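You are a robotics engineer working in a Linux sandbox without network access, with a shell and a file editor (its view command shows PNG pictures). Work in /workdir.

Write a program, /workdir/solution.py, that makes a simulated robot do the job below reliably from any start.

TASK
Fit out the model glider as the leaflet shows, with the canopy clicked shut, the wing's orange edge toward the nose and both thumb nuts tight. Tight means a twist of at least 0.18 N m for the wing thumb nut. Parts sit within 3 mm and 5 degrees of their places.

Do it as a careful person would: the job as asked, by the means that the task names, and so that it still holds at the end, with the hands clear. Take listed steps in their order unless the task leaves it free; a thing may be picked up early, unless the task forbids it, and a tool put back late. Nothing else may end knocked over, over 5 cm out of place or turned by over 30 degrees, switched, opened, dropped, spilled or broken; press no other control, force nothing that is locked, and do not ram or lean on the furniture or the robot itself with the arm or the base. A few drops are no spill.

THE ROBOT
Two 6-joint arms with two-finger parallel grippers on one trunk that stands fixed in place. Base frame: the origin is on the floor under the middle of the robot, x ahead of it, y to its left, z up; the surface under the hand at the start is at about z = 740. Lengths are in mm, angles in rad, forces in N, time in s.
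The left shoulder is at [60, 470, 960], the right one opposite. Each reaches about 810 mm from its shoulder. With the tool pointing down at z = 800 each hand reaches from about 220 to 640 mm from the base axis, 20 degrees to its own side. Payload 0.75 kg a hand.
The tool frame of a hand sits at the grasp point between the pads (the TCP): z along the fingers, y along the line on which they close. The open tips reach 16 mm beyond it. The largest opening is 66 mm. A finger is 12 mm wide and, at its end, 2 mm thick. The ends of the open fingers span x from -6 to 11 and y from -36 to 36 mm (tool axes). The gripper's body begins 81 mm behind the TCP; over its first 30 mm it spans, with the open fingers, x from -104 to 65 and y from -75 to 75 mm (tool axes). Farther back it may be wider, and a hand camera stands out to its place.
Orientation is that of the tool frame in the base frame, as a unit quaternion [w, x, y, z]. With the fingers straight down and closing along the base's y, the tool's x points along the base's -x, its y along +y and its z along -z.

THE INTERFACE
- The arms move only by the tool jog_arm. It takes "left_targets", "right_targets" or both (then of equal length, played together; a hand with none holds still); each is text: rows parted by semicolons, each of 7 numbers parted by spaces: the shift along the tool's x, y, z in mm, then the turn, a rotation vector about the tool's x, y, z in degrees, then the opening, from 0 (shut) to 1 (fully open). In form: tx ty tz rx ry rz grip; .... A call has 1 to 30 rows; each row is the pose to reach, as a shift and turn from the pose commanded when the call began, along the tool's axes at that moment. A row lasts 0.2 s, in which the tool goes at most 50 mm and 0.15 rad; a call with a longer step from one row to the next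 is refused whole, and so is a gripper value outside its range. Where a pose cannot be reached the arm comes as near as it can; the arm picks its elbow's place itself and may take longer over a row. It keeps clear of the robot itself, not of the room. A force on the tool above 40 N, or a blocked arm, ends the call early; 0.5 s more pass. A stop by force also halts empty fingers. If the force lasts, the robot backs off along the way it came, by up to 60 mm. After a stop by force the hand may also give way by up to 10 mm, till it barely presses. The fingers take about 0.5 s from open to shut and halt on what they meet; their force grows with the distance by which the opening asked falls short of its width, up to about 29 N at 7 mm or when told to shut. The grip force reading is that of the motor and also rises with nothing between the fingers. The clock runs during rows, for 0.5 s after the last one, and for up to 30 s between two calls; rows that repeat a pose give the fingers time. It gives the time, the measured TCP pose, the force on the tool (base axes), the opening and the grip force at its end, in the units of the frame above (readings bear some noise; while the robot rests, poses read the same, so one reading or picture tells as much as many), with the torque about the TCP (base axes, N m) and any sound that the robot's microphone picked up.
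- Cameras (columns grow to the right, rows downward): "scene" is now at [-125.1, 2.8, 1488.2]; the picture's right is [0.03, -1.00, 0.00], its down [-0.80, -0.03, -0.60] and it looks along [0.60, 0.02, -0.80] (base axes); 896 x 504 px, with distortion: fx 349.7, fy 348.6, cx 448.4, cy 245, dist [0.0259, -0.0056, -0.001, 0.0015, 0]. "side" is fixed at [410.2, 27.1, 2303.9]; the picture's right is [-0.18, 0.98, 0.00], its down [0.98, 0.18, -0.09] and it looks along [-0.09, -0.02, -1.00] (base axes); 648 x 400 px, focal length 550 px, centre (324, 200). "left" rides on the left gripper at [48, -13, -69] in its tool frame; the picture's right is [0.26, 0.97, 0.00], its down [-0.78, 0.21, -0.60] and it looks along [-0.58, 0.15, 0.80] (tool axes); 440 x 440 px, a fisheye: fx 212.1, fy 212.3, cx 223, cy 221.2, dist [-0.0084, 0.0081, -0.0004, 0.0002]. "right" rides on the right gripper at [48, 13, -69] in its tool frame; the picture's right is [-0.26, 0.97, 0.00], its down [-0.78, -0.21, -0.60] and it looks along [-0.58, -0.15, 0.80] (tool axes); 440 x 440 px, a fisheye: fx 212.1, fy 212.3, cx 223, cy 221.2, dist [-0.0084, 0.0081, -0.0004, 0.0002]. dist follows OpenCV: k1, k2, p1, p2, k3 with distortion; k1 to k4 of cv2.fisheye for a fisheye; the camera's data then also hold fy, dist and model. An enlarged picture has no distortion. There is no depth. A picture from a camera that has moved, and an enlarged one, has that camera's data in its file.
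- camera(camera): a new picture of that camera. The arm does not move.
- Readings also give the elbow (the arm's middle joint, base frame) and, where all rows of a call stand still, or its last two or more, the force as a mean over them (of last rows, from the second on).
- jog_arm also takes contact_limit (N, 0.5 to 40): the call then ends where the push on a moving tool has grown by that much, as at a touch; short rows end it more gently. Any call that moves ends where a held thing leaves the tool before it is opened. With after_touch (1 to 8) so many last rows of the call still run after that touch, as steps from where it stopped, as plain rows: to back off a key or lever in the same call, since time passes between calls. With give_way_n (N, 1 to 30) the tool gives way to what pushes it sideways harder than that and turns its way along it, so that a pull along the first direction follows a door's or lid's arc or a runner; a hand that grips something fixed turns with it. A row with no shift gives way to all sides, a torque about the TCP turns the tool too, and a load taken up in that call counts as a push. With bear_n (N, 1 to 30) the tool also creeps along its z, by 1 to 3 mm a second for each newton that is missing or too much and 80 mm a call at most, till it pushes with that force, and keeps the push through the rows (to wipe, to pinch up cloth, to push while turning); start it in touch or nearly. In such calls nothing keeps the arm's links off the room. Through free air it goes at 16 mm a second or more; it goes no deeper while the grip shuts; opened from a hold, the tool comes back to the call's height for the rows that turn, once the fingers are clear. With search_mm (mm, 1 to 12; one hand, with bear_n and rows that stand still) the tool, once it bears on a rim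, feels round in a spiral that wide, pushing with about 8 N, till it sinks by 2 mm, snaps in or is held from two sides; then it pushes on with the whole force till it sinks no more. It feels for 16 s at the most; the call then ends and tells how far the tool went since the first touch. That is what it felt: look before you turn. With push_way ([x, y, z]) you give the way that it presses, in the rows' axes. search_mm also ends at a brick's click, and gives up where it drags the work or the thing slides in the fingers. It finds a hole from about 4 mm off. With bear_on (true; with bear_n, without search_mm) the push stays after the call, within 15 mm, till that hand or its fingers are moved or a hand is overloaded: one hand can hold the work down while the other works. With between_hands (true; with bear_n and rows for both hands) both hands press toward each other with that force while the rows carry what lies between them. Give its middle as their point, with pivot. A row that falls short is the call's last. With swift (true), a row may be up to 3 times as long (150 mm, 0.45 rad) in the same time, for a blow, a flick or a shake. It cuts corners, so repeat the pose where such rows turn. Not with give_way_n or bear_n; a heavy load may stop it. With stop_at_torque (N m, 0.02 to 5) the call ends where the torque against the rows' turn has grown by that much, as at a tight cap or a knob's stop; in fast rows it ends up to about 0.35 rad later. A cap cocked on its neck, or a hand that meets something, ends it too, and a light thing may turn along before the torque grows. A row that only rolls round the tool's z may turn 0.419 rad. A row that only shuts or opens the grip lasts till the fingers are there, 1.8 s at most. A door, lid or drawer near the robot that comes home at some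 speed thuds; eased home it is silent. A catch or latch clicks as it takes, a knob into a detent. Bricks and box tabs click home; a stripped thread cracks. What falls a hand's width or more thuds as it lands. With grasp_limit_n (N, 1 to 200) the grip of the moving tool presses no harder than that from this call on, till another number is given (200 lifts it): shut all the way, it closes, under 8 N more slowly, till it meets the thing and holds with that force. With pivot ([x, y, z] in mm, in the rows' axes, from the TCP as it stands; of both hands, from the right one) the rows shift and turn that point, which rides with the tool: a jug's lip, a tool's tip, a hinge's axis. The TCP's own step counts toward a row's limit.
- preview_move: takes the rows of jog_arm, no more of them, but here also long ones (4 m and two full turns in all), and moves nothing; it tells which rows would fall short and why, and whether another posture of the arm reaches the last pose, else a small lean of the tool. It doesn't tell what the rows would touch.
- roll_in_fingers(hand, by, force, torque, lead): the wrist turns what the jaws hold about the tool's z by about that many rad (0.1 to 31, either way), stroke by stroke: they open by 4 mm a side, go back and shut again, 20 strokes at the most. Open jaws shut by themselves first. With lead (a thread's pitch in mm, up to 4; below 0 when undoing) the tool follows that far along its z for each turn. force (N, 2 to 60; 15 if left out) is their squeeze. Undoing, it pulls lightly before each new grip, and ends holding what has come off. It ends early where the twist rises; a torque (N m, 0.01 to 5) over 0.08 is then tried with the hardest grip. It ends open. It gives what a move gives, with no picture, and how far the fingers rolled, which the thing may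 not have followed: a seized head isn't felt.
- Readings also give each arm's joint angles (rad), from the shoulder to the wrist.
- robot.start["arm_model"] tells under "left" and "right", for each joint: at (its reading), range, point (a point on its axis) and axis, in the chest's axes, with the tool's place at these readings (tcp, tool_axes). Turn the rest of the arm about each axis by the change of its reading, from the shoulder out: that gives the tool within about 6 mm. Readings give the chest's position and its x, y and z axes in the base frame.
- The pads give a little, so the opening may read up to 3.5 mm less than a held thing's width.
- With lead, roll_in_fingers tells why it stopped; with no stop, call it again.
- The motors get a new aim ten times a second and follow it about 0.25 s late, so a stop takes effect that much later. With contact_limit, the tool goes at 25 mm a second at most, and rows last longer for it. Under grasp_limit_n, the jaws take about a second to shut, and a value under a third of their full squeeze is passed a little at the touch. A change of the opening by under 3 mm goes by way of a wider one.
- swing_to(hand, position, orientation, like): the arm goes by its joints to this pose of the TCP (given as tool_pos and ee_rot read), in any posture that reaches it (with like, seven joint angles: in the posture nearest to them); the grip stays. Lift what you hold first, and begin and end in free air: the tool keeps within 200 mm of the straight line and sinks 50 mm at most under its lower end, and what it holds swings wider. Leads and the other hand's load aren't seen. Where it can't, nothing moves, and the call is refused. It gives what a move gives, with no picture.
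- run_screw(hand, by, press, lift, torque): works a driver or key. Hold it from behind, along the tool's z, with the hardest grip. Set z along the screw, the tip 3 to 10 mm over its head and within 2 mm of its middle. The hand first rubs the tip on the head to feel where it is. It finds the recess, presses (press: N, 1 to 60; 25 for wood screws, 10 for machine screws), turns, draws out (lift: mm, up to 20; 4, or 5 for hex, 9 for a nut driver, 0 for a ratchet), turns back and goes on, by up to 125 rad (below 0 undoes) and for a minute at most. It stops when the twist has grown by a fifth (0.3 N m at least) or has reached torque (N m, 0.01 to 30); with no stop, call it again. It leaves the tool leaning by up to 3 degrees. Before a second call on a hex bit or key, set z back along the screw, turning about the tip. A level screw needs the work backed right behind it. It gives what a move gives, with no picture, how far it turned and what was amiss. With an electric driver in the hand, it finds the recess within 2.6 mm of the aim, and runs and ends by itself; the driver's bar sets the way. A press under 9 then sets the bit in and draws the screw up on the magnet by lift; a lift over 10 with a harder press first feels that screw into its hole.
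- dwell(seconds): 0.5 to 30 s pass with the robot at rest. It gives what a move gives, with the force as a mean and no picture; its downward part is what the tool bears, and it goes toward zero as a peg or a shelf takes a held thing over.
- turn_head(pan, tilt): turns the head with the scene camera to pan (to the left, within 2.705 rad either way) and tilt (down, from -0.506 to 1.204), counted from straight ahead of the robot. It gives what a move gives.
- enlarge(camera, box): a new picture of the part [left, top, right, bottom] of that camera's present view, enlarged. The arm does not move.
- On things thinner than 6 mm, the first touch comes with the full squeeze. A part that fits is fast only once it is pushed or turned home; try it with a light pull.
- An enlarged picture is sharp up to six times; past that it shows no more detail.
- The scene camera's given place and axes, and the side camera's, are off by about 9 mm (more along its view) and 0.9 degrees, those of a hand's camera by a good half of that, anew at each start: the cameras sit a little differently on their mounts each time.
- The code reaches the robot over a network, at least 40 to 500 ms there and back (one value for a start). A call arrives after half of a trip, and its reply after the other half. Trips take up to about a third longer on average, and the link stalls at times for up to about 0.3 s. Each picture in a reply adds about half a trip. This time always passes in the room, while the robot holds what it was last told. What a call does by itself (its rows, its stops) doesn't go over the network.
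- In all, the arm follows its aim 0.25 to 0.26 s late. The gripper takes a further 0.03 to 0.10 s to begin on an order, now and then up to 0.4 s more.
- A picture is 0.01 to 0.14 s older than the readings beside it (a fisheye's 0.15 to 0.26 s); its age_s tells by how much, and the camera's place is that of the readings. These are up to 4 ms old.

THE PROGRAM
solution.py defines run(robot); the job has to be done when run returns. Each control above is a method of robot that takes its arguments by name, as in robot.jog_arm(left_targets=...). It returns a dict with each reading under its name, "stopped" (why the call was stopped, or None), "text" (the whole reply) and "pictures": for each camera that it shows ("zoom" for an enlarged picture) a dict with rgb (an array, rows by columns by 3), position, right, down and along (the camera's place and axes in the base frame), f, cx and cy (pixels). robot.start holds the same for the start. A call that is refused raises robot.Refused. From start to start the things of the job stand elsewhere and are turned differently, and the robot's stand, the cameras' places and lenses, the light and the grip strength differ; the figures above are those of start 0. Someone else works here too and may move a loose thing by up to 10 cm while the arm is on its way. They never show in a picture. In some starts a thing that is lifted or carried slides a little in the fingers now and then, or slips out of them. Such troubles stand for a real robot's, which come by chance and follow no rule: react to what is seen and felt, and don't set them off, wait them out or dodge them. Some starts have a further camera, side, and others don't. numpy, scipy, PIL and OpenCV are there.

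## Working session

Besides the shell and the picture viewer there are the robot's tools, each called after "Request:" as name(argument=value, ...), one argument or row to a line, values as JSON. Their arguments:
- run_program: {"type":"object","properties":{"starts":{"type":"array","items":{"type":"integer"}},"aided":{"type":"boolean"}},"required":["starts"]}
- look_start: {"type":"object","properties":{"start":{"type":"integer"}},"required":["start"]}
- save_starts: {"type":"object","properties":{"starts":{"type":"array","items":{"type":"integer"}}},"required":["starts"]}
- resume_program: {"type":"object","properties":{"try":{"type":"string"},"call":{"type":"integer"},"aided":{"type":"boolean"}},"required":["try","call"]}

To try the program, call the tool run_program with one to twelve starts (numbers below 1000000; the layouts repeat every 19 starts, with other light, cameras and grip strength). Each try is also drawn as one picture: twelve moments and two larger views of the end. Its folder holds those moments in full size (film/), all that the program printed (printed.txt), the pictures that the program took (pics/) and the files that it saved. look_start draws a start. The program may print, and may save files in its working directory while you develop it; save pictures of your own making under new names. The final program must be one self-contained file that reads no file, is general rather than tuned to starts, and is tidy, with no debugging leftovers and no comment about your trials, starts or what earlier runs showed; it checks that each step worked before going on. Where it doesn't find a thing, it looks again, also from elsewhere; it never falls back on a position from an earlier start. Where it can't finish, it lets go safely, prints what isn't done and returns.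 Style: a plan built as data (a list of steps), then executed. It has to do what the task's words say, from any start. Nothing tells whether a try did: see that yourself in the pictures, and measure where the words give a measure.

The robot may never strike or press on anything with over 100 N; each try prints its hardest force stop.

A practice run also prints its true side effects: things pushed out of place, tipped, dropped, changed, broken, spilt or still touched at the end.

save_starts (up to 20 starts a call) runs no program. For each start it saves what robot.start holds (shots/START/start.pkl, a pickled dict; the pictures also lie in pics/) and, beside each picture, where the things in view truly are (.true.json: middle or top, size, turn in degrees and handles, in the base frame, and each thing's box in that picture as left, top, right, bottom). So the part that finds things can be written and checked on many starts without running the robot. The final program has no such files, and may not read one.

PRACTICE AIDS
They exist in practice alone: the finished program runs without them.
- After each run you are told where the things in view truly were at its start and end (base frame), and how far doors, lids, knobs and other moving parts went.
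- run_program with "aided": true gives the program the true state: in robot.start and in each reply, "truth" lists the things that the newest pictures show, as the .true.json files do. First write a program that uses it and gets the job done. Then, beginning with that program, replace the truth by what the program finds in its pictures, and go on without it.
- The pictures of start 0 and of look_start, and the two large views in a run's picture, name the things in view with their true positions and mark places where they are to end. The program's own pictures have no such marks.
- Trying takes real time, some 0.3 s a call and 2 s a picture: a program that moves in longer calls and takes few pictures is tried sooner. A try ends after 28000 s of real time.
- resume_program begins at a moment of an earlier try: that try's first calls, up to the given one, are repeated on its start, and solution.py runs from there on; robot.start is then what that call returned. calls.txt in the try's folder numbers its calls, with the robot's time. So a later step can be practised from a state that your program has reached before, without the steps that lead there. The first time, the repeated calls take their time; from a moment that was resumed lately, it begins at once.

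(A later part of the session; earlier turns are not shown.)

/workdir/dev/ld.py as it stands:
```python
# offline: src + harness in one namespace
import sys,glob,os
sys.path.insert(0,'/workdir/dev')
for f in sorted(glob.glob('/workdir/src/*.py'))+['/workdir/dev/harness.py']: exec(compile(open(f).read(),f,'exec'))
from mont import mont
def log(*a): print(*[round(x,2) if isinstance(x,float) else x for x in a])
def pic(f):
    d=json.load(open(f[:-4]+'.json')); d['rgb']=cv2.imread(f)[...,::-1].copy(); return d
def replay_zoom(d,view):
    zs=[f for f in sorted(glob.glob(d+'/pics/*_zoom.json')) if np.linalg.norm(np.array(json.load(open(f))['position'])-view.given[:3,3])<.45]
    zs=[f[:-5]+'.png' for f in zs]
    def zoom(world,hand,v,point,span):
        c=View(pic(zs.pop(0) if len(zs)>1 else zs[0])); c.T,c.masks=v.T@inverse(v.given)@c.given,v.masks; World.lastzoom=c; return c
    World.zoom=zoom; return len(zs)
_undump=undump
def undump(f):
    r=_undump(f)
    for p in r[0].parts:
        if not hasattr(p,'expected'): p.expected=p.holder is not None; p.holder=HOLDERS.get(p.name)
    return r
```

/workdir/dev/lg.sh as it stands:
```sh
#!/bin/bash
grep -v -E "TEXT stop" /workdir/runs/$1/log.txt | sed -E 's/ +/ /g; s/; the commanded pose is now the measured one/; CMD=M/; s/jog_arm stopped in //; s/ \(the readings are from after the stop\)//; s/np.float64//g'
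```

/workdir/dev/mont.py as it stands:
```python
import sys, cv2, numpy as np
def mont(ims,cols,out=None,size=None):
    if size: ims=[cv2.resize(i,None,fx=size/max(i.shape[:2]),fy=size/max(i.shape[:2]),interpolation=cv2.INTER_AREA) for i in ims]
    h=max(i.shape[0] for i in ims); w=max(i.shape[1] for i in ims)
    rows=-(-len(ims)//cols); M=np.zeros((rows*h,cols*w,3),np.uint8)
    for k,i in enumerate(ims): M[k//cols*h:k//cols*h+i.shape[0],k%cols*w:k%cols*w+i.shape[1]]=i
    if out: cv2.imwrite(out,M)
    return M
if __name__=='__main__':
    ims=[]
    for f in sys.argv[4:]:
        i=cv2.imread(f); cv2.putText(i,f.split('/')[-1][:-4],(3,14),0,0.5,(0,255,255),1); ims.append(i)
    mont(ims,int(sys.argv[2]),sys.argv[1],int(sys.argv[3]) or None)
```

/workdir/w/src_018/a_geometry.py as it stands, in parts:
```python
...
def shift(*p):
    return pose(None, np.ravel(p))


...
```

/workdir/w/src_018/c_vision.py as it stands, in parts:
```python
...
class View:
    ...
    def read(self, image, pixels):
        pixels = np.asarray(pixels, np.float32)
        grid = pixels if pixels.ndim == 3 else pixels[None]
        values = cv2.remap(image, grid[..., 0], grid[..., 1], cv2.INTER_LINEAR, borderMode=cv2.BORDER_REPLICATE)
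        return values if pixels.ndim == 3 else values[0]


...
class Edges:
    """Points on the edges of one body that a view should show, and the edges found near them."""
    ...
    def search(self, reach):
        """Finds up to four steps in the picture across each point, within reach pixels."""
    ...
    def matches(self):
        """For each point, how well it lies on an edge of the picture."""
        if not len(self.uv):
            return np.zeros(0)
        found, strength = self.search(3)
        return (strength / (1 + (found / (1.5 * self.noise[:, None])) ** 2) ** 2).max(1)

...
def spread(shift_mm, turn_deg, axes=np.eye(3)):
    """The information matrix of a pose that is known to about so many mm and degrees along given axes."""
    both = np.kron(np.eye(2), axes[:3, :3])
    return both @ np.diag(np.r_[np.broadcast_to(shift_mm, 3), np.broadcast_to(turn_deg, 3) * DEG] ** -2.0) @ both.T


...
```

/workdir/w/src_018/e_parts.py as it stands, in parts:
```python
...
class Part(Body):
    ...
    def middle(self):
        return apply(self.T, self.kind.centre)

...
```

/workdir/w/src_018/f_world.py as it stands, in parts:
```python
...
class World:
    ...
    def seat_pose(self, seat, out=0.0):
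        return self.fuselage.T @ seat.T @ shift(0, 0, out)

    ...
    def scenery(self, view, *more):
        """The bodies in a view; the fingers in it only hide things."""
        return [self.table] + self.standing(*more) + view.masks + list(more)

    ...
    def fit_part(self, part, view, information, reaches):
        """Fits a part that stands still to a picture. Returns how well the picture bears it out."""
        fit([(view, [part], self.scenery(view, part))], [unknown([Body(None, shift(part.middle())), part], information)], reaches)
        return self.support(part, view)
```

```bash
cd /workdir; for n in 77 81 85 90 92 76 80 82 83 86 88; do echo "$n: "; dev/lg.sh 019_start$n | grep -E "measure_seating (nose|canopy|fin|sensor|wing|tailplane)" | sed 's/^\[\([0-9]*\) [0-9]*\] measure_seating /\1 /; s/sup //; s/out //; s/beside //; s/turned //' | tr '\n' ';'; echo; done; dev/lg.sh 019_start83 | awk '/===== see that the nose/,/===== see that the canopy has/' | cut -c1-190
```

```text
77: 
298 canopy 0.70 -0.1 0.1 0.3;348 nose 0.66 0.1 0.2 0.6;417 tailplane 0.72 0.2 0.3 0.9;465 fin 0.71 0.4 0.2 0.6;517 wing 0.74 -0.4 0.8 0.4;883 sensor 0.65 1.2 0.4 0.6;933 sensor 0.57 1.6 0.4 1.3;937 sensor 0.66 1.6 0.5 0.5;954 nose 0.68 1.1 0.5 0.1;958 canopy 0.71 -1.4 0.3 0.5;961 fin 0.76 0.7 0.5 0.4;964 sensor 0.69 0.8 0.4 0.4;967 sensor 0.56 1.9 0.9 1.3;970 sensor 0.64 -0.4 0.3 0.3;
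81: 
473 canopy 0.70 0.1 0.1 0.7;522 nose 0.82 0.4 0.2 0.6;593 tailplane 0.71 0.2 0.1 1.2;639 fin 0.67 -0.0 0.2 1.2;673 wing 0.69 -0.3 0.4 0.2;1028 sensor 0.64 1.0 0.2 0.5;1081 sensor 0.62 0.7 0.4 0.5;1117 nose 0.73 0.1 0.1 0.5;1120 canopy 0.73 -0.4 0.4 0.5;1124 fin 0.63 0.0 0.1 0.2;1127 sensor 0.65 0.2 0.7 0.4;1130 sensor 0.62 2.2 0.5 0.5;1133 sensor 0.63 -0.6 0.6 0.4;
85: 
187 canopy 0.55 0.5 0.2 0.4;199 canopy 0.58 2.6 0.1 2.0;212 canopy 0.58 2.0 0.1 2.1;215 canopy 0.49 4.9 0.1 0.8;288 canopy 0.51 -1.3 0.9 1.2;340 nose 0.71 0.7 0.1 1.0;390 tailplane 0.67 0.4 0.4 0.5;435 fin 0.69 -0.1 0.4 0.4;472 wing 0.64 -0.1 0.2 0.3;1104 sensor 0.66 0.9 0.3 0.7;1206 sensor 0.59 1.0 0.4 0.3;
90: 
206 canopy 0.66 -0.2 0.1 0.7;255 nose 0.75 0.3 0.2 0.2;305 tailplane 0.65 0.5 0.1 1.2;350 fin 0.63 -0.1 0.1 0.6;383 wing 0.60 -0.1 0.5 0.2;
92: 
189 canopy 0.72 0.0 0.1 0.6;241 nose 0.68 0.3 0.2 0.2;279 tailplane 0.64 -0.1 0.3 0.3;321 fin 0.64 0.0 0.2 0.5;353 wing 0.65 0.3 0.6 0.5;719 sensor 0.56 0.7 0.3 0.5;773 sensor 0.59 0.8 0.3 0.4;793 nose 0.75 -0.6 0.5 0.3;796 canopy 0.68 -1.0 0.2 0.4;800 fin 0.63 -0.3 0.1 0.1;804 sensor 0.63 0.6 0.5 0.9;807 sensor 0.54 3.9 0.5 1.2;810 sensor 0.59 0.8 0.6 0.6;
76: 
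169 canopy 0.69 -0.2 0.2 0.7;221 nose 0.79 0.3 0.2 0.2;262 tailplane 0.72 0.3 0.2 0.5;303 fin 0.66 0.3 0.1 0.9;330 wing 0.67 0.2 0.1 0.3;685 sensor 0.61 0.9 0.3 0.6;756 sensor 0.63 1.2 0.9 0.3;779 nose 0.69 0.2 0.3 0.3;782 canopy 0.66 -0.4 0.9 0.8;786 fin 0.67 1.3 0.5 0.4;789 sensor 0.63 -0.1 1.0 0.2;792 sensor 0.62 1.9 1.2 0.2;795 sensor 0.66 -0.8 0.5 0.2;
80: 
212 canopy 0.75 -0.2 0.3 0.2;260 nose 0.84 0.3 0.2 0.1;305 tailplane 0.73 0.4 0.2 1.2;351 fin 0.72 0.1 0.2 0.1;384 wing 0.70 -0.2 0.7 0.4;745 sensor 0.62 2.3 0.4 0.3;749 sensor 0.67 -0.6 0.6 0.3;798 sensor 0.63 2.2 0.5 0.5;802 sensor 0.67 2.0 0.6 0.7;806 nose 0.74 0.1 0.2 0.6;809 canopy 0.72 0.1 0.3 0.3;813 fin 0.72 1.8 0.3 0.5;816 fin 0.72 0.2 0.2 0.2;819 sensor 0.63 1.9 0.5 0.5;822 sensor 0.67 -0.4 0.4 0.3;825 sensor 0.57 1.9 1.3 0.1;828 sensor 0.68 0.9 0.5 0.5;
82: 
226 canopy 0.78 0.0 0.2 0.2;290 nose 0.82 0.2 0.1 0.4;337 tailplane 0.75 0.1 0.1 1.3;380 fin 0.68 -0.2 0.2 0.4;410 wing 0.70 0.2 0.2 0.3;815 sensor 0.67 1.9 0.5 0.4;819 sensor 0.67 0.3 0.4 0.4;864 sensor 0.67 1.2 0.5 0.6;883 nose 0.70 0.0 0.2 0.7;886 canopy 0.70 -0.2 0.3 0.4;890 fin 0.73 0.2 0.4 0.6;893 sensor 0.67 1.3 0.4 0.5;896 sensor 0.57 0.7 0.3 0.6;
83: 
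204 canopy 0.70 -0.3 0.1 0.3;253 nose 0.78 0.2 0.3 0.4;319 tailplane 0.66 0.5 0.2 0.8;368 fin 0.60 0.3 0.2 1.2;403 wing 0.63 0.2 0.5 0.2;772 sensor 0.61 1.4 0.4 0.1;816 sensor 0.60 2.2 0.6 0.5;820 sensor 0.62 1.3 1.0 0.3;824 nose 0.64 3.6 0.3 2.9;827 nose 0.59 3.4 0.3 2.0;879 nose 0.78 0.4 0.2 0.4;883 canopy 0.71 -0.0 0.3 0.7;887 fin 0.66 1.7 0.3 1.0;890 fin 0.61 -0.3 0.3 0.4;893 sensor 0.59 -1.2 0.7 0.2;896 sensor 0.56 1.9 0.8 1.1;899 sensor 0.58 0.1 0.8 0.3;
86: 
177 canopy 0.60 -0.3 0.2 1.2;222 nose 0.71 0.3 0.2 0.3;268 tailplane 0.68 0.0 0.2 2.2;311 fin 0.63 0.1 0.2 0.5;348 wing 0.65 -0.1 0.7 0.2;704 sensor 0.65 0.7 0.3 0.5;750 sensor 0.57 0.1 0.4 0.1;767 nose 0.67 -0.5 0.5 0.1;770 canopy 0.67 -1.7 0.6 0.9;774 fin 0.60 -0.7 0.2 0.4;778 sensor 0.59 -0.2 0.6 0.3;781 sensor 0.56 1.6 1.0 0.3;784 sensor 0.61 0.3 0.4 0.2;
88: 
213 canopy 0.69 -0.2 0.3 0.7;261 nose 0.80 0.4 0.1 0.5;323 tailplane 0.64 0.3 0.3 1.2;370 fin 0.64 -0.5 0.1 0.5;404 wing 0.67 0.5 0.3 0.5;776 sensor 0.63 1.5 0.3 0.6;780 sensor 0.68 0.5 0.5 0.5;833 sensor 0.58 1.4 0.3 0.3;837 nose 0.73 0.1 0.4 0.1;840 canopy 0.70 -1.2 0.3 0.6;844 fin 0.70 2.5 0.2 0.9;847 fin 0.68 -0.0 0.1 0.3;850 sensor 0.64 2.6 0.8 0.4;853 sensor 0.65 1.1 0.6 0.6;856 sensor 0.53 1.7 0.1 0.3;859 sensor 0.64 0.0 0.4 0.1;
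[820 1576] ===== see that the nose has stayed in place
[823 1583] see l d [-0.2 0.5 -0.2 0.1 0.1 0] fus [-3.1 1.6 -4.8] sup 0.64
[824 1583] measure_seating nose sup 0.64 out 3.6 beside 0.3 turned 2.9
[826 1588] see l d [-0.2 0.2 -0.1 0.1 0 -0.1] fus [-3.4 1.4 -4.7] sup 0.59
[827 1588] measure_seating nose sup 0.59 out 3.4 beside 0.3 turned 2.0
[827 1588] TROUBLE Trouble("the nose isn't in its place")
[829 1591] grip 66.0 65.8 [69.5 243.4 108.8]
[832 1596] grip 66.0 66.0 [-49.1 -376.8 295.2]
[835 1602] see r d [-0.3 0 0.1 0 0.1 0] fus [-2.7 2.1 -4.9] sup 0.6
[835 1602] plan_route nose 0.0 left z [-.00 -.03 -1.00] w 32 stage None
[838 1610] see l d [-0.5 0.8 -0.4 0.1 0.2 0.1] fus [-3.2 1.7 -4.7] sup 0.73
[839 1610] recognise nose [23.3 202 57.1] 0.33 [27.4 221.9 16.1] up[1.00 -.00 .00]
[839 1610] confirm nose True [22.9 203.2 56.6] up[-.01 -1.00 -.05] 0.81
[842 1616] see l d [0.2 -0.3 0 -0.1 0 0] fus [-3.2 1.9 -4.6] sup 0.72
[843 1618] grip 0.0 30.7 [22.4 191 55.2]
[845 1622] pick_up nose True gap 30.5 [-0.6 1.3 -5.9]
[848 1625] see l d [-0.1 0.1 -0.2 0 0 0] fus [-3.3 1.7 -4.6] sup 0.57 hold [0.6 -1.1 -0.3 2.2 -0.3 1.5] 0.81
[848 1625] look [0.6 -14.9 32.4] rot [2.1 -0.7 1.6] F [0.2 -1.1 2.6]
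[850 1630] see r d [0.1 -0.4 -0.3 0 0.1 -0.1] fus [-3.4 2 -4.8] sup 0.61
[852 1635] creep r [2 0.6 6.8 0.7 0.4 -0.1] [-5.2 -5.4 12.1]
[853 1636] push r 4.0 [8.7 -1.5 87.7] [-3.6 -4.7 16.2]
[854 1638] push r 4.0 [9.1 -0.9 87.6] [-3.8 -6 20.1]
[854 1638] press_on right [9.1 -0.9 87.6] z [-.10 .39 -.91] [-3.8 -6 20.1]
[857 1640] see l d [-0.2 0 0.1 0 0 0] fus [-2.6 2 -4.5] sup 0.61 hold [0.1 0.1 0 0.1 -0.1 0.1] 0.79
[857 1640] look [-0.7 -0.4 31] rot [0.4 -0.1 0.1] F [-0.2 -1.5 3.1]
[858 1643] creep l [2.4 -0.9 -0.3 -1.2 -0.2 -0.2] [0.8 -2.4 3.3]
[859 1644] creep l [1.5 -0.7 -0.4 -1.2 0 -0.1] [1.4 -1.8 1.2]
[860 1646] creep l [0 -0.6 -0.6 -1.1 0.2 -0.1] [-0.3 0.2 0.8]
[860 1646] line_up [0.1 0.3 25.4] rot [-1.1 0.2 -0.1] F [-0.3 0.2 0.8]
[861 1648] creep l [0.7 5 -1.6 -1.4 0 0] [1.9 1.5 3.3]
[862 1650] push l 4.0 [23.7 211.8 52.5] [-7.6 11.2 2.1]
[862 1650] try_mouth [0.5 2.2 24] rot [-1.4 0 0.5] F [-7.6 11.2 2.1]
[864 1650] see l d [-0.1 -0.1 0.1 0 0 0] fus [-2.6 2.1 -4.5] sup 0.56 hold [0 -0.2 0.1 0 0 -0.1] 0.83
[864 1650] look [-1.4 2.4 23.9] rot [-1.3 0 0.5] F [-7.6 11.2 2.1]
[865 1659] STOPPED row 3 (left hand): it sank and bears again, or is held from two sides; CMD=M
[865 1659] TEXT the left tool went since the first touch: [-1.4, -24.3, 5.8]
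[865 1659] feel_for_mouth [1.5 -2.2 -0.3] rot [0.1 0.2 1.2] F [-6.4 13.2 -1.4]
[867 1659] see l d [0 0.2 -0.2 0 0 0] fus [-3.1 2.4 -4.3] sup 0.73 hold [-0.1 0.2 -0.8 0.3 0 -1] 0.79
[867 1659] look [0.3 -1.1 -0.1] rot [0.5 0.2 0.2] F [-6.4 13.2 -1.4]
[868 1663] push l 7.0 [22.9 187.7 57.1] [-9.9 11.9 0.1]
[870 1663] see l d [-0.1 0.1 -0.2 0 0 0] fus [-3.1 2.4 -4.3] sup 0.75 hold [-0.1 0.2 -0.3 0.1 -0.1 -0.2] 0.81
[870 1663] look [0.2 -0.8 0.2] rot [1 0.3 0.3] F [-9.9 11.9 0.1]
[871 1665] push_home [2.7 0.1 -0.3] rot [0.6 0.1 0.2] F [9.4 -9 0.8]
[872 1668] grip 52.8 52.8 [22.8 188.4 56.3]
[874 1671] grip 66.0 65.8 [21.3 188.2 97.6]
[877 1676] grip 66.0 66.0 [9.5 3.3 154.8]
[878 1676] see l d [-0.1 0.2 -0.1 0 0.1 0.1] fus [-3.1 2.3 -4.3] sup 0.78
[879 1676] measure_seating nose sup 0.78 out 0.4 beside 0.2 turned 0.4
[879 1676] ===== see that the canopy has stayed in place
```

```bash
cd /workdir; cat src/f_world.py; dev/lg.sh 019_start83 | grep "=====" | cut -c1-60 | head -22; for r in 019_start83 018_start70 019_start88 019_start76 019_start80; do echo $r; dev/lg.sh $r | awk '/===== push the nose/,/===== see that the canopy is/' | grep -E "try_mouth|feel_for|push l|push_home|\] look" | tail -7| cut -c1-130; done
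```

```text
# ---------------------------------------------------------------- keeping track of the work

WELL_SEEN = 0.42
# Fits of a held part: how far it starts out slid, its doubt, the reaches in the wide and in all views, and a handicap.
HOLD_TRIES = [(0, ((1.0, 0.6, 1.0), (1.2, 2, 0.8)), (), (16, 7, 3), 0),
              (0, ((4, 1, 4), (3, 10, 3)), (), (45, 20, 8, 3), 0.05),
              *[(slid, ((6, 1, 6), (3, 15, 3)), (35, 16), (25, 10, 4), 0.05) for slid in (0, -15, 15)]]


class World:
    """Where the board, the fuselage, the parts and the hands are believed to be."""
    FUSELAGE_FLOOR = spread((0.6, 0.6, 0.03), (0.03, 0.03, 0.25))

    def __init__(self, robot):
        self.robot = robot
        self.sounds = []
        self.hands = {side: Hand(robot, side, self.sounds) for side in ("left", "right")}
        self.table, self.board = Body(TABLE, np.eye(4)), Body(BOARD, np.eye(4))
        self.fuselage = Body(FUSELAGE, shift(10, 0, 0))
        self.fuselage_doubt = np.linalg.inv(spread((8, 8, 0.03), (0.03, 0.03, 3)))
        self.parts = [Part(name) for name in KINDS for _ in range(2 if name in ("nut", "sensor") else 1)]
        self.base = self.seen = self.glider_home = None
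        self.viewpoints = defaultdict(list)

    def other(self, hand):
        return self.hands["left" if hand.side == "right" else "right"]

    def held(self):
        return [hand.holding for hand in self.hands.values() if hand.holding]

    def glider(self):
        return [self.fuselage] + [part for part in self.parts if part.seat]

    def seat_pose(self, seat, out=0.0):
        return self.fuselage.T @ seat.T @ shift(0, 0, out)

    def standing(self, *but):
        """All bodies at rest whose places are known."""
        away = self.held() + list(but)
        return [self.board, self.fuselage] + [p for p in self.parts if p.T is not None and p not in away]

    def relief(self, *but):
        return Relief(self.standing(*but), self.base)

    def disturb(self, shift_mm=1.5, turn_deg=1.0):
        """Notes that the glider has been touched and may have slid."""
        self.fuselage_doubt = self.fuselage_doubt + np.linalg.inv(spread((shift_mm, shift_mm, 1e-3), (1e-3, 1e-3, turn_deg)))

    def scenery(self, view, *more):
        """The bodies in a view; the fingers in it only hide things."""
        return [self.table] + self.standing(*more) + view.masks + list(more)

    def support(self, body, view):
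        return Edges(view, body, self.scenery(view, *([body] if isinstance(body, Part) else []))).support()

    @staticmethod
    def guess_board(view, gaps):
        """The pose in the base frame at which the board best accounts for the colour of wood, with gaps of some size filled."""
        cell, guesses = 5, []
        colour = view.rgb.astype(np.float32) + 12
        yellow = np.clip((colour[..., 1] - colour[..., 2]) / colour.sum(2), 0, 0.12)
        grid = np.mgrid[-500:501:cell, -850:851:cell].transpose(1, 2, 0)
        pattern = np.pad(np.ones(2 * BOARD_HALF // cell, np.float32), 12)
        for yaw in np.arange(-45, 46, 2.5) * DEG:
            frame = shift(450, 0, TABLE_HEIGHT + BOARD_THICKNESS) @ turn(Z, yaw)
            pixels = view.project(apply(frame, np.c_[grid.reshape(-1, 2), np.zeros(grid.size // 2)]))
            wood = cv2.morphologyEx(view.read(yellow, pixels.reshape(grid.shape)), cv2.MORPH_CLOSE, np.ones((gaps // cell + 1, 1)))
            match = cv2.matchTemplate(wood, pattern, cv2.TM_CCOEFF_NORMED)
            corner = np.unravel_index(match.argmax(), match.shape)
            guesses.append((match.max(), frame @ shift(*(grid[corner] + (np.array(pattern.shape) - 1) * cell / 2), 0)))
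        return max(guesses, key=lambda g: g[0])[1]

    def find_board(self, picture):
        """Finds the board in a picture of the scene camera and sets up the kit frame. Tells whether it did."""
        view, kit, results = View(picture), [self.board, self.fuselage], []
        for guess in [T @ shift(0, along, 0) for T in [self.guess_board(view, gaps) for gaps in (0, 60, 120)] for along in (0, -25, 25)]:
            view.T, view.masks = inverse(guess) @ view.given, [Body(PLATFORM, inverse(guess), mask=True)]
            fit([(view, kit, self.scenery(view))], [unknown([view] + view.masks, spread((25, 25, 10), (1, 1, 2)))], (10, 6, 4, 3))
            results.append((np.mean([self.support(body, view) for body in kit]), view.T))
        support, view.T = max(results, key=lambda r: r[0])
        if support < 0.42:
            return False
        # The board lies level on the table, whatever the error of the camera's mount.
        seen, eye = view.given @ inverse(view.T), view.given[:3, 3]
        place = eye + swing_onto(seen[:3, 2], Z) @ (seen[:3, 3] - eye)
        self.base = inverse(pose(turn(Z, rotvec(seen)[2]), (*place[:2], TABLE_HEIGHT + BOARD_THICKNESS)))
        for side, hand in self.hands.items():
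            hand.calibration = Calibration(side, self.base, inverse(TIP) @ hand.given_mount)
        return True

    @staticmethod
    def find_fingers(hand, views):
        """Finds where the camera truly sits on a hand, from the outline of the open fingers."""
        fingers = Body(finger_pair(hand.gap, FINGER), np.eye(4))
        bodies = [fingers, Body(finger_pair(hand.gap, *KNUCKLE), np.eye(4), mask=True), Body(BACKDROP, np.eye(4))]
        given = inverse(TIP) @ hand.given_mount
        for view in views:
            view.T = given
        fit([(view, [fingers], bodies) for view in views], [unknown(views, spread((4, 4, 8), 0.4, given))], (35, 20, 8, 3))
        hand.calibration.mount = views[0].T
        return max(Edges(view, fingers, bodies).support() for view in views) > 0.6

    def snap(self, hand):
        """Takes a picture with a hand's camera."""
        view = View(self.robot.camera(camera=hand.side)["pictures"][hand.side])
        hand.read_pose = view.given @ inverse(hand.given_mount)
        hand.joints = backward(hand.side, hand.read_pose)
        return view

    def zoom(self, hand, view, point, span):
        """An enlarged picture of the surroundings of a point in the hand's present view."""
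        half = np.clip(view.focal[0] * np.arctan(span / np.linalg.norm(point - view.T[:3, 3])), 37, 115)
        middle = np.clip(view.project(point)[0], half, view.size - half)
        box = [int(v) for v in np.r_[middle - half, middle + half]]
        close = View(self.robot.enlarge(camera=hand.side, box=box)["pictures"]["zoom"])
        close.T, close.masks = view.T @ inverse(view.given) @ close.given, view.masks
        return close

    def look(self, hand, view=None):
        """Learns from pictures where the hand, the glider and the part in the fingers are."""
        view, calibration, part = view or self.snap(hand), hand.calibration, hand.holding
        view.T = calibration.camera(hand.joints)
        view.masks = [Body(shape, hand.pose(), mask=True) for shape in (finger_pair(hand.gap, FINGER, *KNUCKLE), PALM)]
        view.masks.append(Body(PLATFORM, self.base, mask=True))
        views = [view]
        if part:
            part.T = hand.held_pose()
            views.append(self.zoom(hand, view, part.middle(), min(part.kind.radius + 15, 75)))
            self.fit_hold(hand, views)
            view.masks.append(Body(part.shape, hand.held_pose(), mask=True))
        covariance = self.track(views, calibration.doubt(hand.joints))
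        calibration.learn(hand.joints, view.T, covariance)
        if part:
            part.T = hand.held_pose()
        return view

    def glider_support(self, view):
        """How well a view bears out the glider's pose; None if it shows too little of the glider."""
        matches = np.concatenate([Edges(view, body, self.scenery(view)).matches() for body in self.glider()])
        return matches.mean() if len(matches) > 120 else None

    def move_glider(self, T):
        """Takes the fuselage to be at a new pose, with all that is fitted to it."""
        motion = T @ np.linalg.inv(self.fuselage.T)
        for body in self.glider():
            body.T = motion @ body.T

    def relocate(self, view, span, spacing):
        """Searches round the glider's place for one that suits a view clearly better. Tells whether there is one."""
        glider, before = self.glider(), self.fuselage.T
        results = [(max((self.seen or 0) + 0.07, 0.36), before)]
        for x, y in itertools.product(np.arange(-span, span + 1, spacing), repeat=2):
            self.move_glider(shift(x, y, 0) @ before)
            doubt = spread((0.6 * spacing, 0.6 * spacing, 0.03), (0.03, 0.03, 3 + spacing / 5))
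            fit([(view, glider, self.scenery(view))], [unknown(glider, doubt)], (40, 20, 8, 3), 6)
            results.append((self.glider_support(view) or 0, self.fuselage.T))
        best = max(results, key=lambda r: r[0])[1]
        self.move_glider(best)
        return best is not before

    def track(self, views, doubt):
        """As fit_views, with a search if the glider doesn't seem to be where it was."""
        cameras = views + views[0].masks
        before = [camera.T for camera in cameras]
        covariance = self.fit_views(views, doubt)
        if self.seen is not None and self.seen < WELL_SEEN and self.relocate(views[0], 16, 16):
            for camera, T in zip(cameras, before):
                camera.T = T
            self.disturb(2, 1)
            covariance = self.fit_views(views, doubt)
        return covariance

    def fit_views(self, views, doubt):
        """Fits the camera and the glider to a picture and its enlargements. Returns the covariance of the camera's pose."""
        view, glider = views[0], self.glider()
        unknowns = [unknown(views + view.masks, np.linalg.inv(doubt)), unknown(glider, np.linalg.inv(self.fuselage_doubt))]
        near = max(view.T[2, 3] - 50, 90)
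        blur = view.focal[0] * np.sqrt(np.trace(doubt[:3, :3] + self.fuselage_doubt[:3, :3]) / near ** 2 + np.trace(doubt[3:, 3:]))
        reaches = (45, 25, 12, 5, 3) if blur > 12 else (22, 8, 3) if blur > 5 else (12, 5, 3)
        sights = [(each, [self.board] + glider, self.scenery(each)) for each in views]
        seen = fit(sights[:1], unknowns, reaches)
        if len(views) > 1:
            seen = fit(sights, unknowns, (9, 4))
        covariance = np.linalg.inv(seen + block_diag(*[u.information for u in unknowns]))
        self.fuselage_doubt = np.diag(np.maximum(np.diag(covariance[6:, 6:]), 1 / np.diag(self.FUSELAGE_FLOOR)))
        self.seen = self.glider_support(view)
        return covariance[:6, :6]

    def fit_hold(self, hand, views):
        """Measures how the held part sits between the fingers, allowing that it has slid."""
        part, T, results = hand.holding, hand.pose(), []
        sights = [(view, [part], self.scenery(view, part)) for view in views]
        for slid, doubt, first, reaches, handicap in HOLD_TRIES:
            part.T = T @ shift(slid, 0, 0) @ hand.hold
            unknowns = [unknown([Body(None, T), part], spread(*doubt, T))]
            fit(sights[:1], unknowns, first)
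            fit(sights, unknowns, reaches)
            results.append((np.mean([self.support(part, view) for view in views]) - handicap, inverse(T) @ part.T))
            if results[-1][0] > 0.76:
                break
        hand.hold_support, hand.hold = max(results, key=lambda r: r[0])

    def fit_part(self, part, view, information, reaches):
        """Fits a part that stands still to a picture. Returns how well the picture bears it out."""
        fit([(view, [part], self.scenery(view, part))], [unknown([Body(None, shift(part.middle())), part], information)], reaches)
        return self.support(part, view)
[0 0] ===== find the kit
[10 17] ===== see where the parts lie
[27 49] ===== put the ballast in its pocket
[68 116] ===== put the battery in its pocket
[127 214] ===== put the logger in its pocket
[170 276] ===== click the canopy shut
[204 331] ===== push the nose onto its peg
[253 406] ===== see that the canopy is still shut
[253 406] ===== make room for tail and wing
[276 449] ===== put the tailplane on its pins
[319 512] ===== push the fin on
[368 596] ===== put the wing on its studs
[403 654] ===== bring the far wing within reach
[403 654] ===== put the far thumb nut on
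[441 717] ===== tighten the far thumb nut
[556 1027] ===== put the near thumb nut on
[591 1083] ===== tighten the near thumb nut
[715 1382] ===== bring the wingtips within reach
[715 1382] ===== put the far wingtip sensor in
[772 1485] ===== put the near wingtip sensor in
[820 1576] ===== put the glider back where it stood
[820 1576] ===== see that the nose has stayed in place
019_start83
[238 382] look [-0.3 -0.4 20.5] rot [-1.6 -0.2 0.2] F [1.5 -1.2 1.3]
[239 386] push l 10.0 [14.6 195 54.1] [-7.6 9.4 1]
[240 388] push l 10.0 [14.6 185.8 54.2] [-7.6 10.1 1.4]
[241 390] push l 3.68 [14.7 182.5 54.6] [-8.1 10.5 1.7]
[242 392] push l 7.0 [15.5 182.2 54] [-12.1 17.1 4.3]
[244 392] look [0.4 0 -0.1] rot [-0.5 0.5 -0.4] F [-12.1 17.1 4.3]
[245 395] push_home [2.4 -0.4 -0.3] rot [-0.5 0.4 -0.4] F [7 -6.5 1.8]
018_start70
[196 266] try_mouth [0.4 1.3 23.9] rot [-0.5 0.1 0.2] F [-9.1 12.5 2.4]
[198 266] look [-1.5 1.6 24] rot [-0.4 0 0.1] F [-9.1 12.5 2.4]
[199 274] feel_for_mouth [1.6 -0.9 -0.5] rot [0.3 0.8 0.9] F [-6.7 12.2 -1.8]
[201 274] look [0.2 -0.5 0.1] rot [1 0.7 0.5] F [-6.7 12.2 -1.8]
[202 277] push l 7.0 [13.7 185.8 55.3] [-9.5 10.8 0.5]
[204 277] look [0.5 -0.3 0.3] rot [1.3 1 0.9] F [-9.5 10.8 0.5]
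[205 279] push_home [2 -0.1 -0.5] rot [0.8 0.8 1] F [7 -5.6 -1.8]
019_start88
[246 447] look [-0.4 -0.1 21.3] rot [-1.4 -0.3 0] F [1.1 -0.3 0.1]
[247 451] push l 10.0 [11 198 55.8] [-4.9 9.2 0.5]
[248 454] push l 10.0 [10.5 190.3 55.7] [-5 10.1 0]
[249 456] push l 3.66 [10.6 185.9 55.9] [-5.6 10.2 1.2]
[250 458] push l 7.0 [11.5 185.5 55.4] [-9.5 18 4.8]
[252 458] look [0.1 0 0] rot [-0.4 0 0.1] F [-9.5 18 4.8]
[253 462] push_home [0.3 0.4 -0.3] rot [-0.3 0.1 0] F [1.1 -1.7 -1.5]
019_start76
[206 278] push l 10.0 [9 194.4 56.4] [-6.6 8 1.3]
[207 280] push l 9.77 [9 186.4 56.3] [-6.7 9.1 1.4]
[208 282] push l 1.76 [9.3 186.3 56] [-7.6 10.9 2.7]
[209 283] push l 1.69 [9.6 186.2 55.9] [-8.2 11.9 3.1]
[210 285] push l 7.0 [10.1 186.1 55.8] [-12 17.3 6.7]
[212 285] look [-0.2 0.2 0.2] rot [-0.2 0.2 0.4] F [-12 17.3 6.7]
[213 287] push_home [0 0.2 1.5] rot [-0.2 0.3 0.6] F [-3.6 3.3 -1]
019_start80
[244 339] look [1 0.1 22.9] rot [0.1 -0.1 0.7] F [-3.8 7.3 1.1]
[246 361] push l 12.0 [5.1 182.3 55.4] [-1.2 0.6 1.9]
[246 361] feel_for_mouth [-5 0.6 -2.8] rot [1.8 0.1 2.1] F [-1.2 0.6 1.9]
[248 361] look [-0.2 -0.2 0] rot [-0.2 -0.4 0.4] F [-1.2 0.6 1.9]
[249 364] push l 7.0 [4.8 182.9 55.4] [-10.4 12.4 2.6]
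[251 364] look [-0.1 -0.4 0] rot [0.2 -0.3 0.1] F [-10.4 12.4 2.6]
[252 367] push_home [-0.8 -0.7 1] rot [0.3 -0.2 0.1] F [-7 7.3 1.9]
```

```bash
cd /workdir; cat > w/v3.py <<'E'
exec(open('/workdir/dev/ld.py').read())
import re
for run in sys.argv[1:]:
    L=open(f'runs/{run}/log.txt').read(); n0=int(re.search(r'\[(\d+) \d+\] ===== see that the canopy is still',L)[1])
    out=[]; last=-99
    for f in sorted(glob.glob(f'runs/{run}/ck/seen*.pkl')):
        n=int(f[-8:-4])
        if n<n0 or n<last+12: continue
        w,side,view,z=undump(f); p=[p for p in w.parts if p.name=='nose'][0]
        if not p.seat: continue
        e=Edges(view,p,w.scenery(view,p))
        d=np.linalg.norm(view.T[:3,3]-p.middle())
        if len(e.matches())<25 or d>300: continue
        home=p.T; axes=w.seat_pose(p.seat); res=[]
        for o in (0,4):
            p.T=shift(o*axes[:3,2])@home; s=w.fit_part(p,view,spread((.3,.3,3),(1,1,1),axes),(6,3)); res.append((s,(p.T[:3,3]-home[:3,3])@axes[:3,2]))
        s,o=max(res); last=n; out.append('%d%s:%.1f(%.2f,%d)'%(n,side[0],o,s,d))
    print(run,' '.join(out),flush=True)
E
python3 w/v3.py 019_start83 018_start70 & python3 w/v3.py 019_start88 019_start77; wait; dev/lg.sh 018_start70 | grep "=====" | cut -c1-50 | tail -n +7 | head -18 | tr '\n' ' '
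```

```text
019_start88 296l:0.2(0.91,177) 744l:0.4(0.92,186) 836l:0.2(0.91,157)
019_start83 290l:0.2(0.87,173) 336l:0.2(0.87,160) 728r:-0.0(0.79,297) 823l:3.0(0.83,158) 878l:0.2(0.87,147)
019_start77 482r:-0.2(0.88,299) 847l:0.3(0.85,180) 939r:0.7(0.87,181) 953l:0.3(0.81,150)
018_start70 226l:0.3(0.90,160) 270l:0.3(0.92,169) 890r:0.7(0.75,289) 905r:5.0(0.73,282) 967r:0.0(0.38,298) 989l:4.7(0.77,146) 1054l:0.1(0.90,130)
[165 224] ===== push the nose onto its peg [213 289] ===== see that the canopy is still shut [213 289] ===== make room for tail and wing [213 289] ===== put the tailplane on its pins [256 351] ===== push the fin on [303 427] ===== put the wing on its studs [340 484] ===== bring the far wing within reach [340 484] ===== put the far thumb nut on [375 538] ===== tighten the far thumb nut [684 1054] ===== put the near thumb nut on [761 1169] ===== tighten the near thumb nut [875 1441] ===== put the far wingtip sensor in [932 1530] ===== put the near wingtip sensor in [986 1616] ===== put the glider back where it stoo [986 1616] ===== see that the nose has stayed in p [1055 1715] ===== see that the canopy has stayed i [1059 1720] ===== see that the fin has stayed in p [1066 1731] ===== see that the sensor has stayed i 
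```

```bash
cd /workdir; dev/lg.sh 018_start70 | awk -F'[][ ]' '$2>=885 && $2<=932' | cut -c1-170; echo; dev/lg.sh 019_start83 | awk -F'[][ ]' '$2>=728 && $2<=823' | grep -vE "creep|grip" | cut -c1-150
```

```text
[885 1455] grip 0.0 15.8 [65.1 -446.7 2.4]
[886 1456] pick_up sensor True gap 15.8 [2.5 -0.2 -5.9]
[890 1465] see r d [0.4 -0.2 0 0 -0.1 0] fus [-13 6.9 -5.8] sup 0.55 hold [0.4 -0.7 0.8 0.5 0 0] 0.63
[890 1465] look [-1.2 -0.4 26.1] rot [0.1 0.5 0.4] F [-14.1 -10.9 -1.6]
[892 1473] see l d [0.2 0.2 0.1 0.1 -0.1 -0.1] fus [-13 6.6 -5.7] sup 0.61
[894 1476] creep l [1.4 -1.2 3.3 0.3 0.1 -0.3] [-1.2 3.7 4.2]
[895 1478] creep l [1.4 -1.1 3.2 0.4 0.1 -0.4] [1.4 0.2 6.4]
[896 1479] creep l [1.4 -1.1 8.9 0.1 0.1 0.3] [-3.1 5.1 12.4]
[897 1481] push l 4.0 [8.2 99.7 112.9] [-5 5.2 16.5]
[898 1483] push l 4.0 [8.7 99.2 113] [-7.4 9.6 20.2]
[898 1483] press_on left [8.7 99.2 113] z [.59 -.15 -.79] [-7.4 9.6 20.2]
[901 1484] see r d [-0.2 0.1 0.2 0 0 0] fus [-12.9 6.5 -6] sup 0.48 hold [-0.1 -0.1 0.3 -0.1 0 0] 0.59
[901 1484] look [-1.7 4.5 14.7] rot [0.2 0 0] F [2.7 0.7 3.7]
[903 1488] creep r [1.3 0.6 3.5 0.1 -0.1 0] [3.7 3.2 -1.3]
[905 1488] see r d [0 0 0.1 0 0 0] fus [-12.8 6.6 -6] sup 0.5 hold [0 -0.1 0.1 -0.1 0 0] 0.58
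[905 1488] look [0.5 3.1 15.9] rot [0.1 0 -0.1] F [3.7 3.2 -1.3]
[906 1492] creep r [-0.3 -0.8 -1.5 -0.8 0.7 0.4] [-9.4 -7.1 2.6]
[907 1493] creep r [0.2 0.6 -2.5 -0.6 0.7 0.2] [-14.5 -10.5 0.9]
[908 1495] creep r [0.6 -1.7 -0.4 -1.2 0.7 -0.1] [-0.6 -0.9 -2.5]
[909 1496] creep r [0.9 0.3 0.6 -0.7 0.7 0.1] [2 1.5 -3.2]
[909 1496] line_up [0.7 0.3 10.6] rot [-0.7 0.7 0.1] F [2 1.5 -3.2]
[910 1500] creep r [1.2 1.3 4.6 -0.5 0.7 0.1] [-0.1 -0.9 7.2]
[911 1502] push r 4.0 [152.7 -1.1 96.8] [3.9 2 9.6]
[911 1502] try_mouth [3.1 3.4 7.8] rot [0.1 0.1 -0.1] F [3.9 2 9.6]
[913 1502] see r d [-0.2 0.3 0.1 0 0 0] fus [-11.2 6 -5.3] sup 0.49 hold [0.1 0 0 -0.1 0.1 0] 0.62
[913 1502] look [0.3 4.6 7.7] rot [0 0.3 -0.7] F [3.9 2 9.6]
[914 1506] STOPPED row 3 (right hand): it sank and bears again, or is held from two sides; CMD=M
[914 1506] TEXT the right tool went since the first touch: [-0.1, -0.3, -6.9]
[914 1506] feel_for_mouth [0.5 1.8 0.7] rot [0.2 0.2 -0.8] F [0.6 0.3 6.9]
[916 1506] see r d [0.2 0 0.1 0.1 0 0] fus [-10.9 7.4 -4.5] sup 0.58 hold [0 0 0 0 0 0] 0.57
[916 1506] look [0 0.7 0.9] rot [0.3 0.3 -1.6] F [0.6 0.3 6.9]
[917 1509] push r 2.0 [151.7 -1.6 89.9] [-5.5 -4.4 1.3]
[919 1509] see r d [0.1 0.1 0.1 0.1 0 0] fus [-10.9 7.7 -4.6] sup 0.62 hold [0 -0.1 -0.1 -0.2 0 0] 0.63
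[919 1509] look [0 0.7 0.9] rot [0.2 0.4 -1.6] F [-5.5 -4.4 1.3]
[920 1512] push_home [0.4 -2.1 1.9] rot [0 0.6 -1.5] F [-15.6 -13.2 0.6]
[921 1513] grip 39.8 39.8 [152.4 -1.3 91.1]
[923 1516] grip 66.0 65.9 [151.9 -2.1 133.5]
[926 1522] grip 66.0 65.9 [14.9 97.3 186.4]
[927 1522] see r d [0.7 0 0.4 0.1 -0.1 -0.1] fus [-10.4 7.9 -4.6] sup 0.59
[928 1522] measure_seating sensor sup 0.59 out 2.9 beside 0.4 turned 0.5
[931 1530] see r d [0.2 -0.1 -0.1 0.1 0.1 -0.1] fus [-10.6 7.8 -4.4] sup 0.55
[932 1530] measure_seating sensor sup 0.55 out 0.5 beside 0.5 turned 0.5
[932 1530] ===== put the near wingtip sensor in
[932 1530] plan_route sensor 0.6 right z [-.12 -.04 -.99] w 17 stage None

[728 1411] see r d [-0.2 0.1 -0.5 -0.1 0 0] fus [-3 2.4 -4.2] sup 0.55 hold [0.5 -0.8 0.1 0.6 0.1 0] 0.64
[728 1411] look [-3.4 3.5 28.3] rot [0.4 0 0.1] F [-16 -11.4 -1.3]
[730 1420] see l d [0.4 0.6 0.1 0 0.1 0.1] fus [-3.7 2.4 -4.4] sup 0.65
[735 1430] push l 4.0 [15.8 97.1 112.5] [-3.3 4.5 13.4]
[736 1432] push l 4.0 [16.5 96 112.7] [-1.9 2.1 15.2]
[737 1434] push l 4.0 [17 94.7 112.7] [-3.3 3.6 18.9]
[737 1434] press_on left [17 94.7 112.7] z [.59 -.16 -.79] [-3.3 3.6 18.9]
[741 1437] see r d [-0.2 0.1 0.3 -0.1 -0.1 0.1] fus [-2.8 1.8 -4.1] sup 0.56 hold [0.1 -0.1 0.2 -0.2 -0.1 -0.1] 0.55
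[741 1437] look [-0.4 1.8 10.7] rot [0.1 0.4 -0.5] F [-5.2 -2.7 1.5]
[744 1444] line_up [-0.5 -0.3 8.7] rot [-0.1 0.8 0.1] F [-4.5 -3.4 1.4]
[746 1447] push r 4.0 [161.5 -2 96] [-6.1 -3.7 6.2]
[746 1447] try_mouth [2.4 2.5 7.8] rot [0.5 0.3 0] F [-6.1 -3.7 6.2]
[748 1447] see r d [-0.3 0.1 0 -0.1 0 0.1] fus [-2.6 1.5 -4.1] sup 0.6 hold [0 0.1 0.3 -0.1 -0.2 -0.1] 0.57
[748 1447] look [1.4 5.1 8.2] rot [0.2 0.1 -0.1] F [-6.1 -3.7 6.2]
[749 1452] back_off [3.1 4.3 17.8] rot [0.5 0.3 -0.3] F [-4.6 -3.1 -3.3]
[752 1454] see r d [0 0.1 0 0 -0.1 0] fus [-2.7 1.4 -4.1] sup 0.6 hold [0 -0.2 0.1 -0.1 0 0] 0.55
[752 1454] look [-1.6 0 11.5] rot [-0.3 0.1 -0.1] F [17.2 12.7 -1.5]
[756 1463] line_up [-2.3 -3.9 8.8] rot [-0.6 0.5 -0.1] F [-3.2 -3.2 2.2]
[757 1465] try_mouth [0.9 -2.9 5] rot [-0.5 -0.3 0.1] F [-4.7 -3 2.3]
[759 1465] see r d [0.1 0 -0.1 -0.1 -0.1 0] fus [-2.6 1.1 -4.2] sup 0.6 hold [0 0 0 -0.1 0 0] 0.53
[759 1465] look [-0.2 -0.5 4.9] rot [-0.8 -0.2 0.1] F [-4.7 -3 2.3]
[760 1469] push r 4.87 [160.4 -7.2 88.2] [0.2 0.5 3.4]
[761 1471] push r 2.0 [160.7 -7.1 88.1] [1.1 0.7 4.5]
[763 1471] see r d [-0.2 0.1 0.1 0 0 0] fus [-2.5 0.9 -4.1] sup 0.63 hold [-0.1 0.1 -0.1 0.1 0 0] 0.54
[763 1471] look [0.6 0.2 0.2] rot [-0.7 -0.4 0.1] F [1.1 0.7 4.5]
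[764 1475] push_home [0.7 -2.6 0.4] rot [-0.8 -0.3 0.1] F [-11.1 -7.4 -2.3]
[771 1485] see r d [1 0 0.2 0.1 -0.2 -0.2] fus [-1.9 1.7 -4.5] sup 0.61
[772 1485] measure_seating sensor sup 0.61 out 1.4 beside 0.4 turned 0.1
[772 1485] ===== put the near wingtip sensor in
[772 1485] plan_route sensor 0.36 right z [.00 .00 -1.00] w 17 stage None
[775 1499] see r d [-0.6 1 0.1 0.2 0.1 -0.2] fus [-1.9 1.7 -4.5] sup None
[776 1499] recognise sensor [10 -340 18] 0.5 [10.1 -339.9 18.1] up[.00 -.00 1.00]
[776 1499] confirm sensor True [10.1 -339.9 18.1] up[-.00 -.00 1.00] 0.51
[779 1505] see r d [0.1 -0.1 0.1 0 0 0] fus [-1.9 1.7 -4.5] sup None
[781 1509] pick_up sensor True gap 15.8 [-2.9 -0.7 -6]
[784 1514] see r d [0.2 0.3 0 0.1 0 0] fus [-2.3 2.1 -4.8] sup 0.68 hold [-0.2 0.9 0.2 0 -0.2 -0.1] 0.58
[784 1514] look [-1.2 0.8 30.6] rot [0.3 0 0.6] F [0.8 2.1 3.2]
[786 1520] see l d [0.2 0.8 -0.2 0 0.1 -0.1] fus [-3 1.7 -4.6] sup 0.66
[791 1530] push l 4.0 [17.1 92.9 113.3] [-0.3 -0.1 13.6]
[792 1532] push l 4.0 [18 91.7 113.5] [-0.5 0.3 15.7]
[793 1534] push l 4.0 [18.5 91.1 113.2] [-5.8 4.2 17.9]
[793 1534] press_on left [18.5 91.1 113.2] z [-.35 -.65 -.68] [-5.8 4.2 17.9]
[796 1535] see r d [-0.2 0.1 -0.1 0 0 0] fus [-2.2 1.8 -4.9] sup None hold [-0.1 0.1 0.3 -0.1 -0.1 0] 0.58
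[796 1535] look [-1.8 -1.7 12.8] rot [0 -0.2 0.4] F [0.5 2.6 2.3]
[799 1542] line_up [0.1 -0.4 8.3] rot [-0.1 -0.4 -0.1] F [0.6 0.6 -5.2]
[800 1546] try_mouth [-0.5 -0.9 2.2] rot [-0.5 0 -0.1] F [-4.7 -7.7 0.5]
[802 1546] see r d [0.1 0 0.1 0 0 0] fus [-2.2 1.9 -4.9] sup None hold [0 0.1 0.2 -0.1 -0.1 0] 0.6
[802 1546] look [-0.4 -0.4 2.2] rot [-0.5 -0.2 -0.1] F [-4.7 -7.7 0.5]
[803 1550] push r 2.17 [-142.7 17 90.2] [-1.8 -2.8 2.4]
[804 1551] push r 1.49 [-142.4 17.1 89.7] [-2.1 -3.4 3.3]
[805 1553] push r 2.0 [-142.3 17.2 89.7] [-2 -4 7.4]
[807 1553] see r d [-0.2 0.1 -0.1 0 0 0] fus [-2.1 1.9 -5] sup None hold [0.1 0 0.2 -0.1 -0.1 0] 0.58
[807 1553] look [0.2 0.4 0.8] rot [-0.4 -0.4 0] F [-2 -4 7.4]
[808 1557] push_home [0.7 0.5 1.1] rot [-0.5 -0.4 -0.4] F [1.8 4.2 -0.1]
[815 1568] see r d [-0.1 0 0.2 0 0 0] fus [-2.7 1.8 -5] sup 0.62
[816 1568] measure_seating sensor sup 0.60 out 2.2 beside 0.6 turned 0.5
[819 1576] see r d [0.3 -0.2 -0.2 0 0 0] fus [-2.9 2.2 -4.9] sup 0.63
[820 1576] measure_seating sensor sup 0.62 out 1.3 beside 1.0 turned 0.3
[820 1576] ===== put the glider back where it stood
[820 1576] ===== see that the nose has stayed in place
[823 1583] see l d [-0.2 0.5 -0.2 0.1 0.1 0] fus [-3.1 1.6 -4.8] sup 0.64
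```

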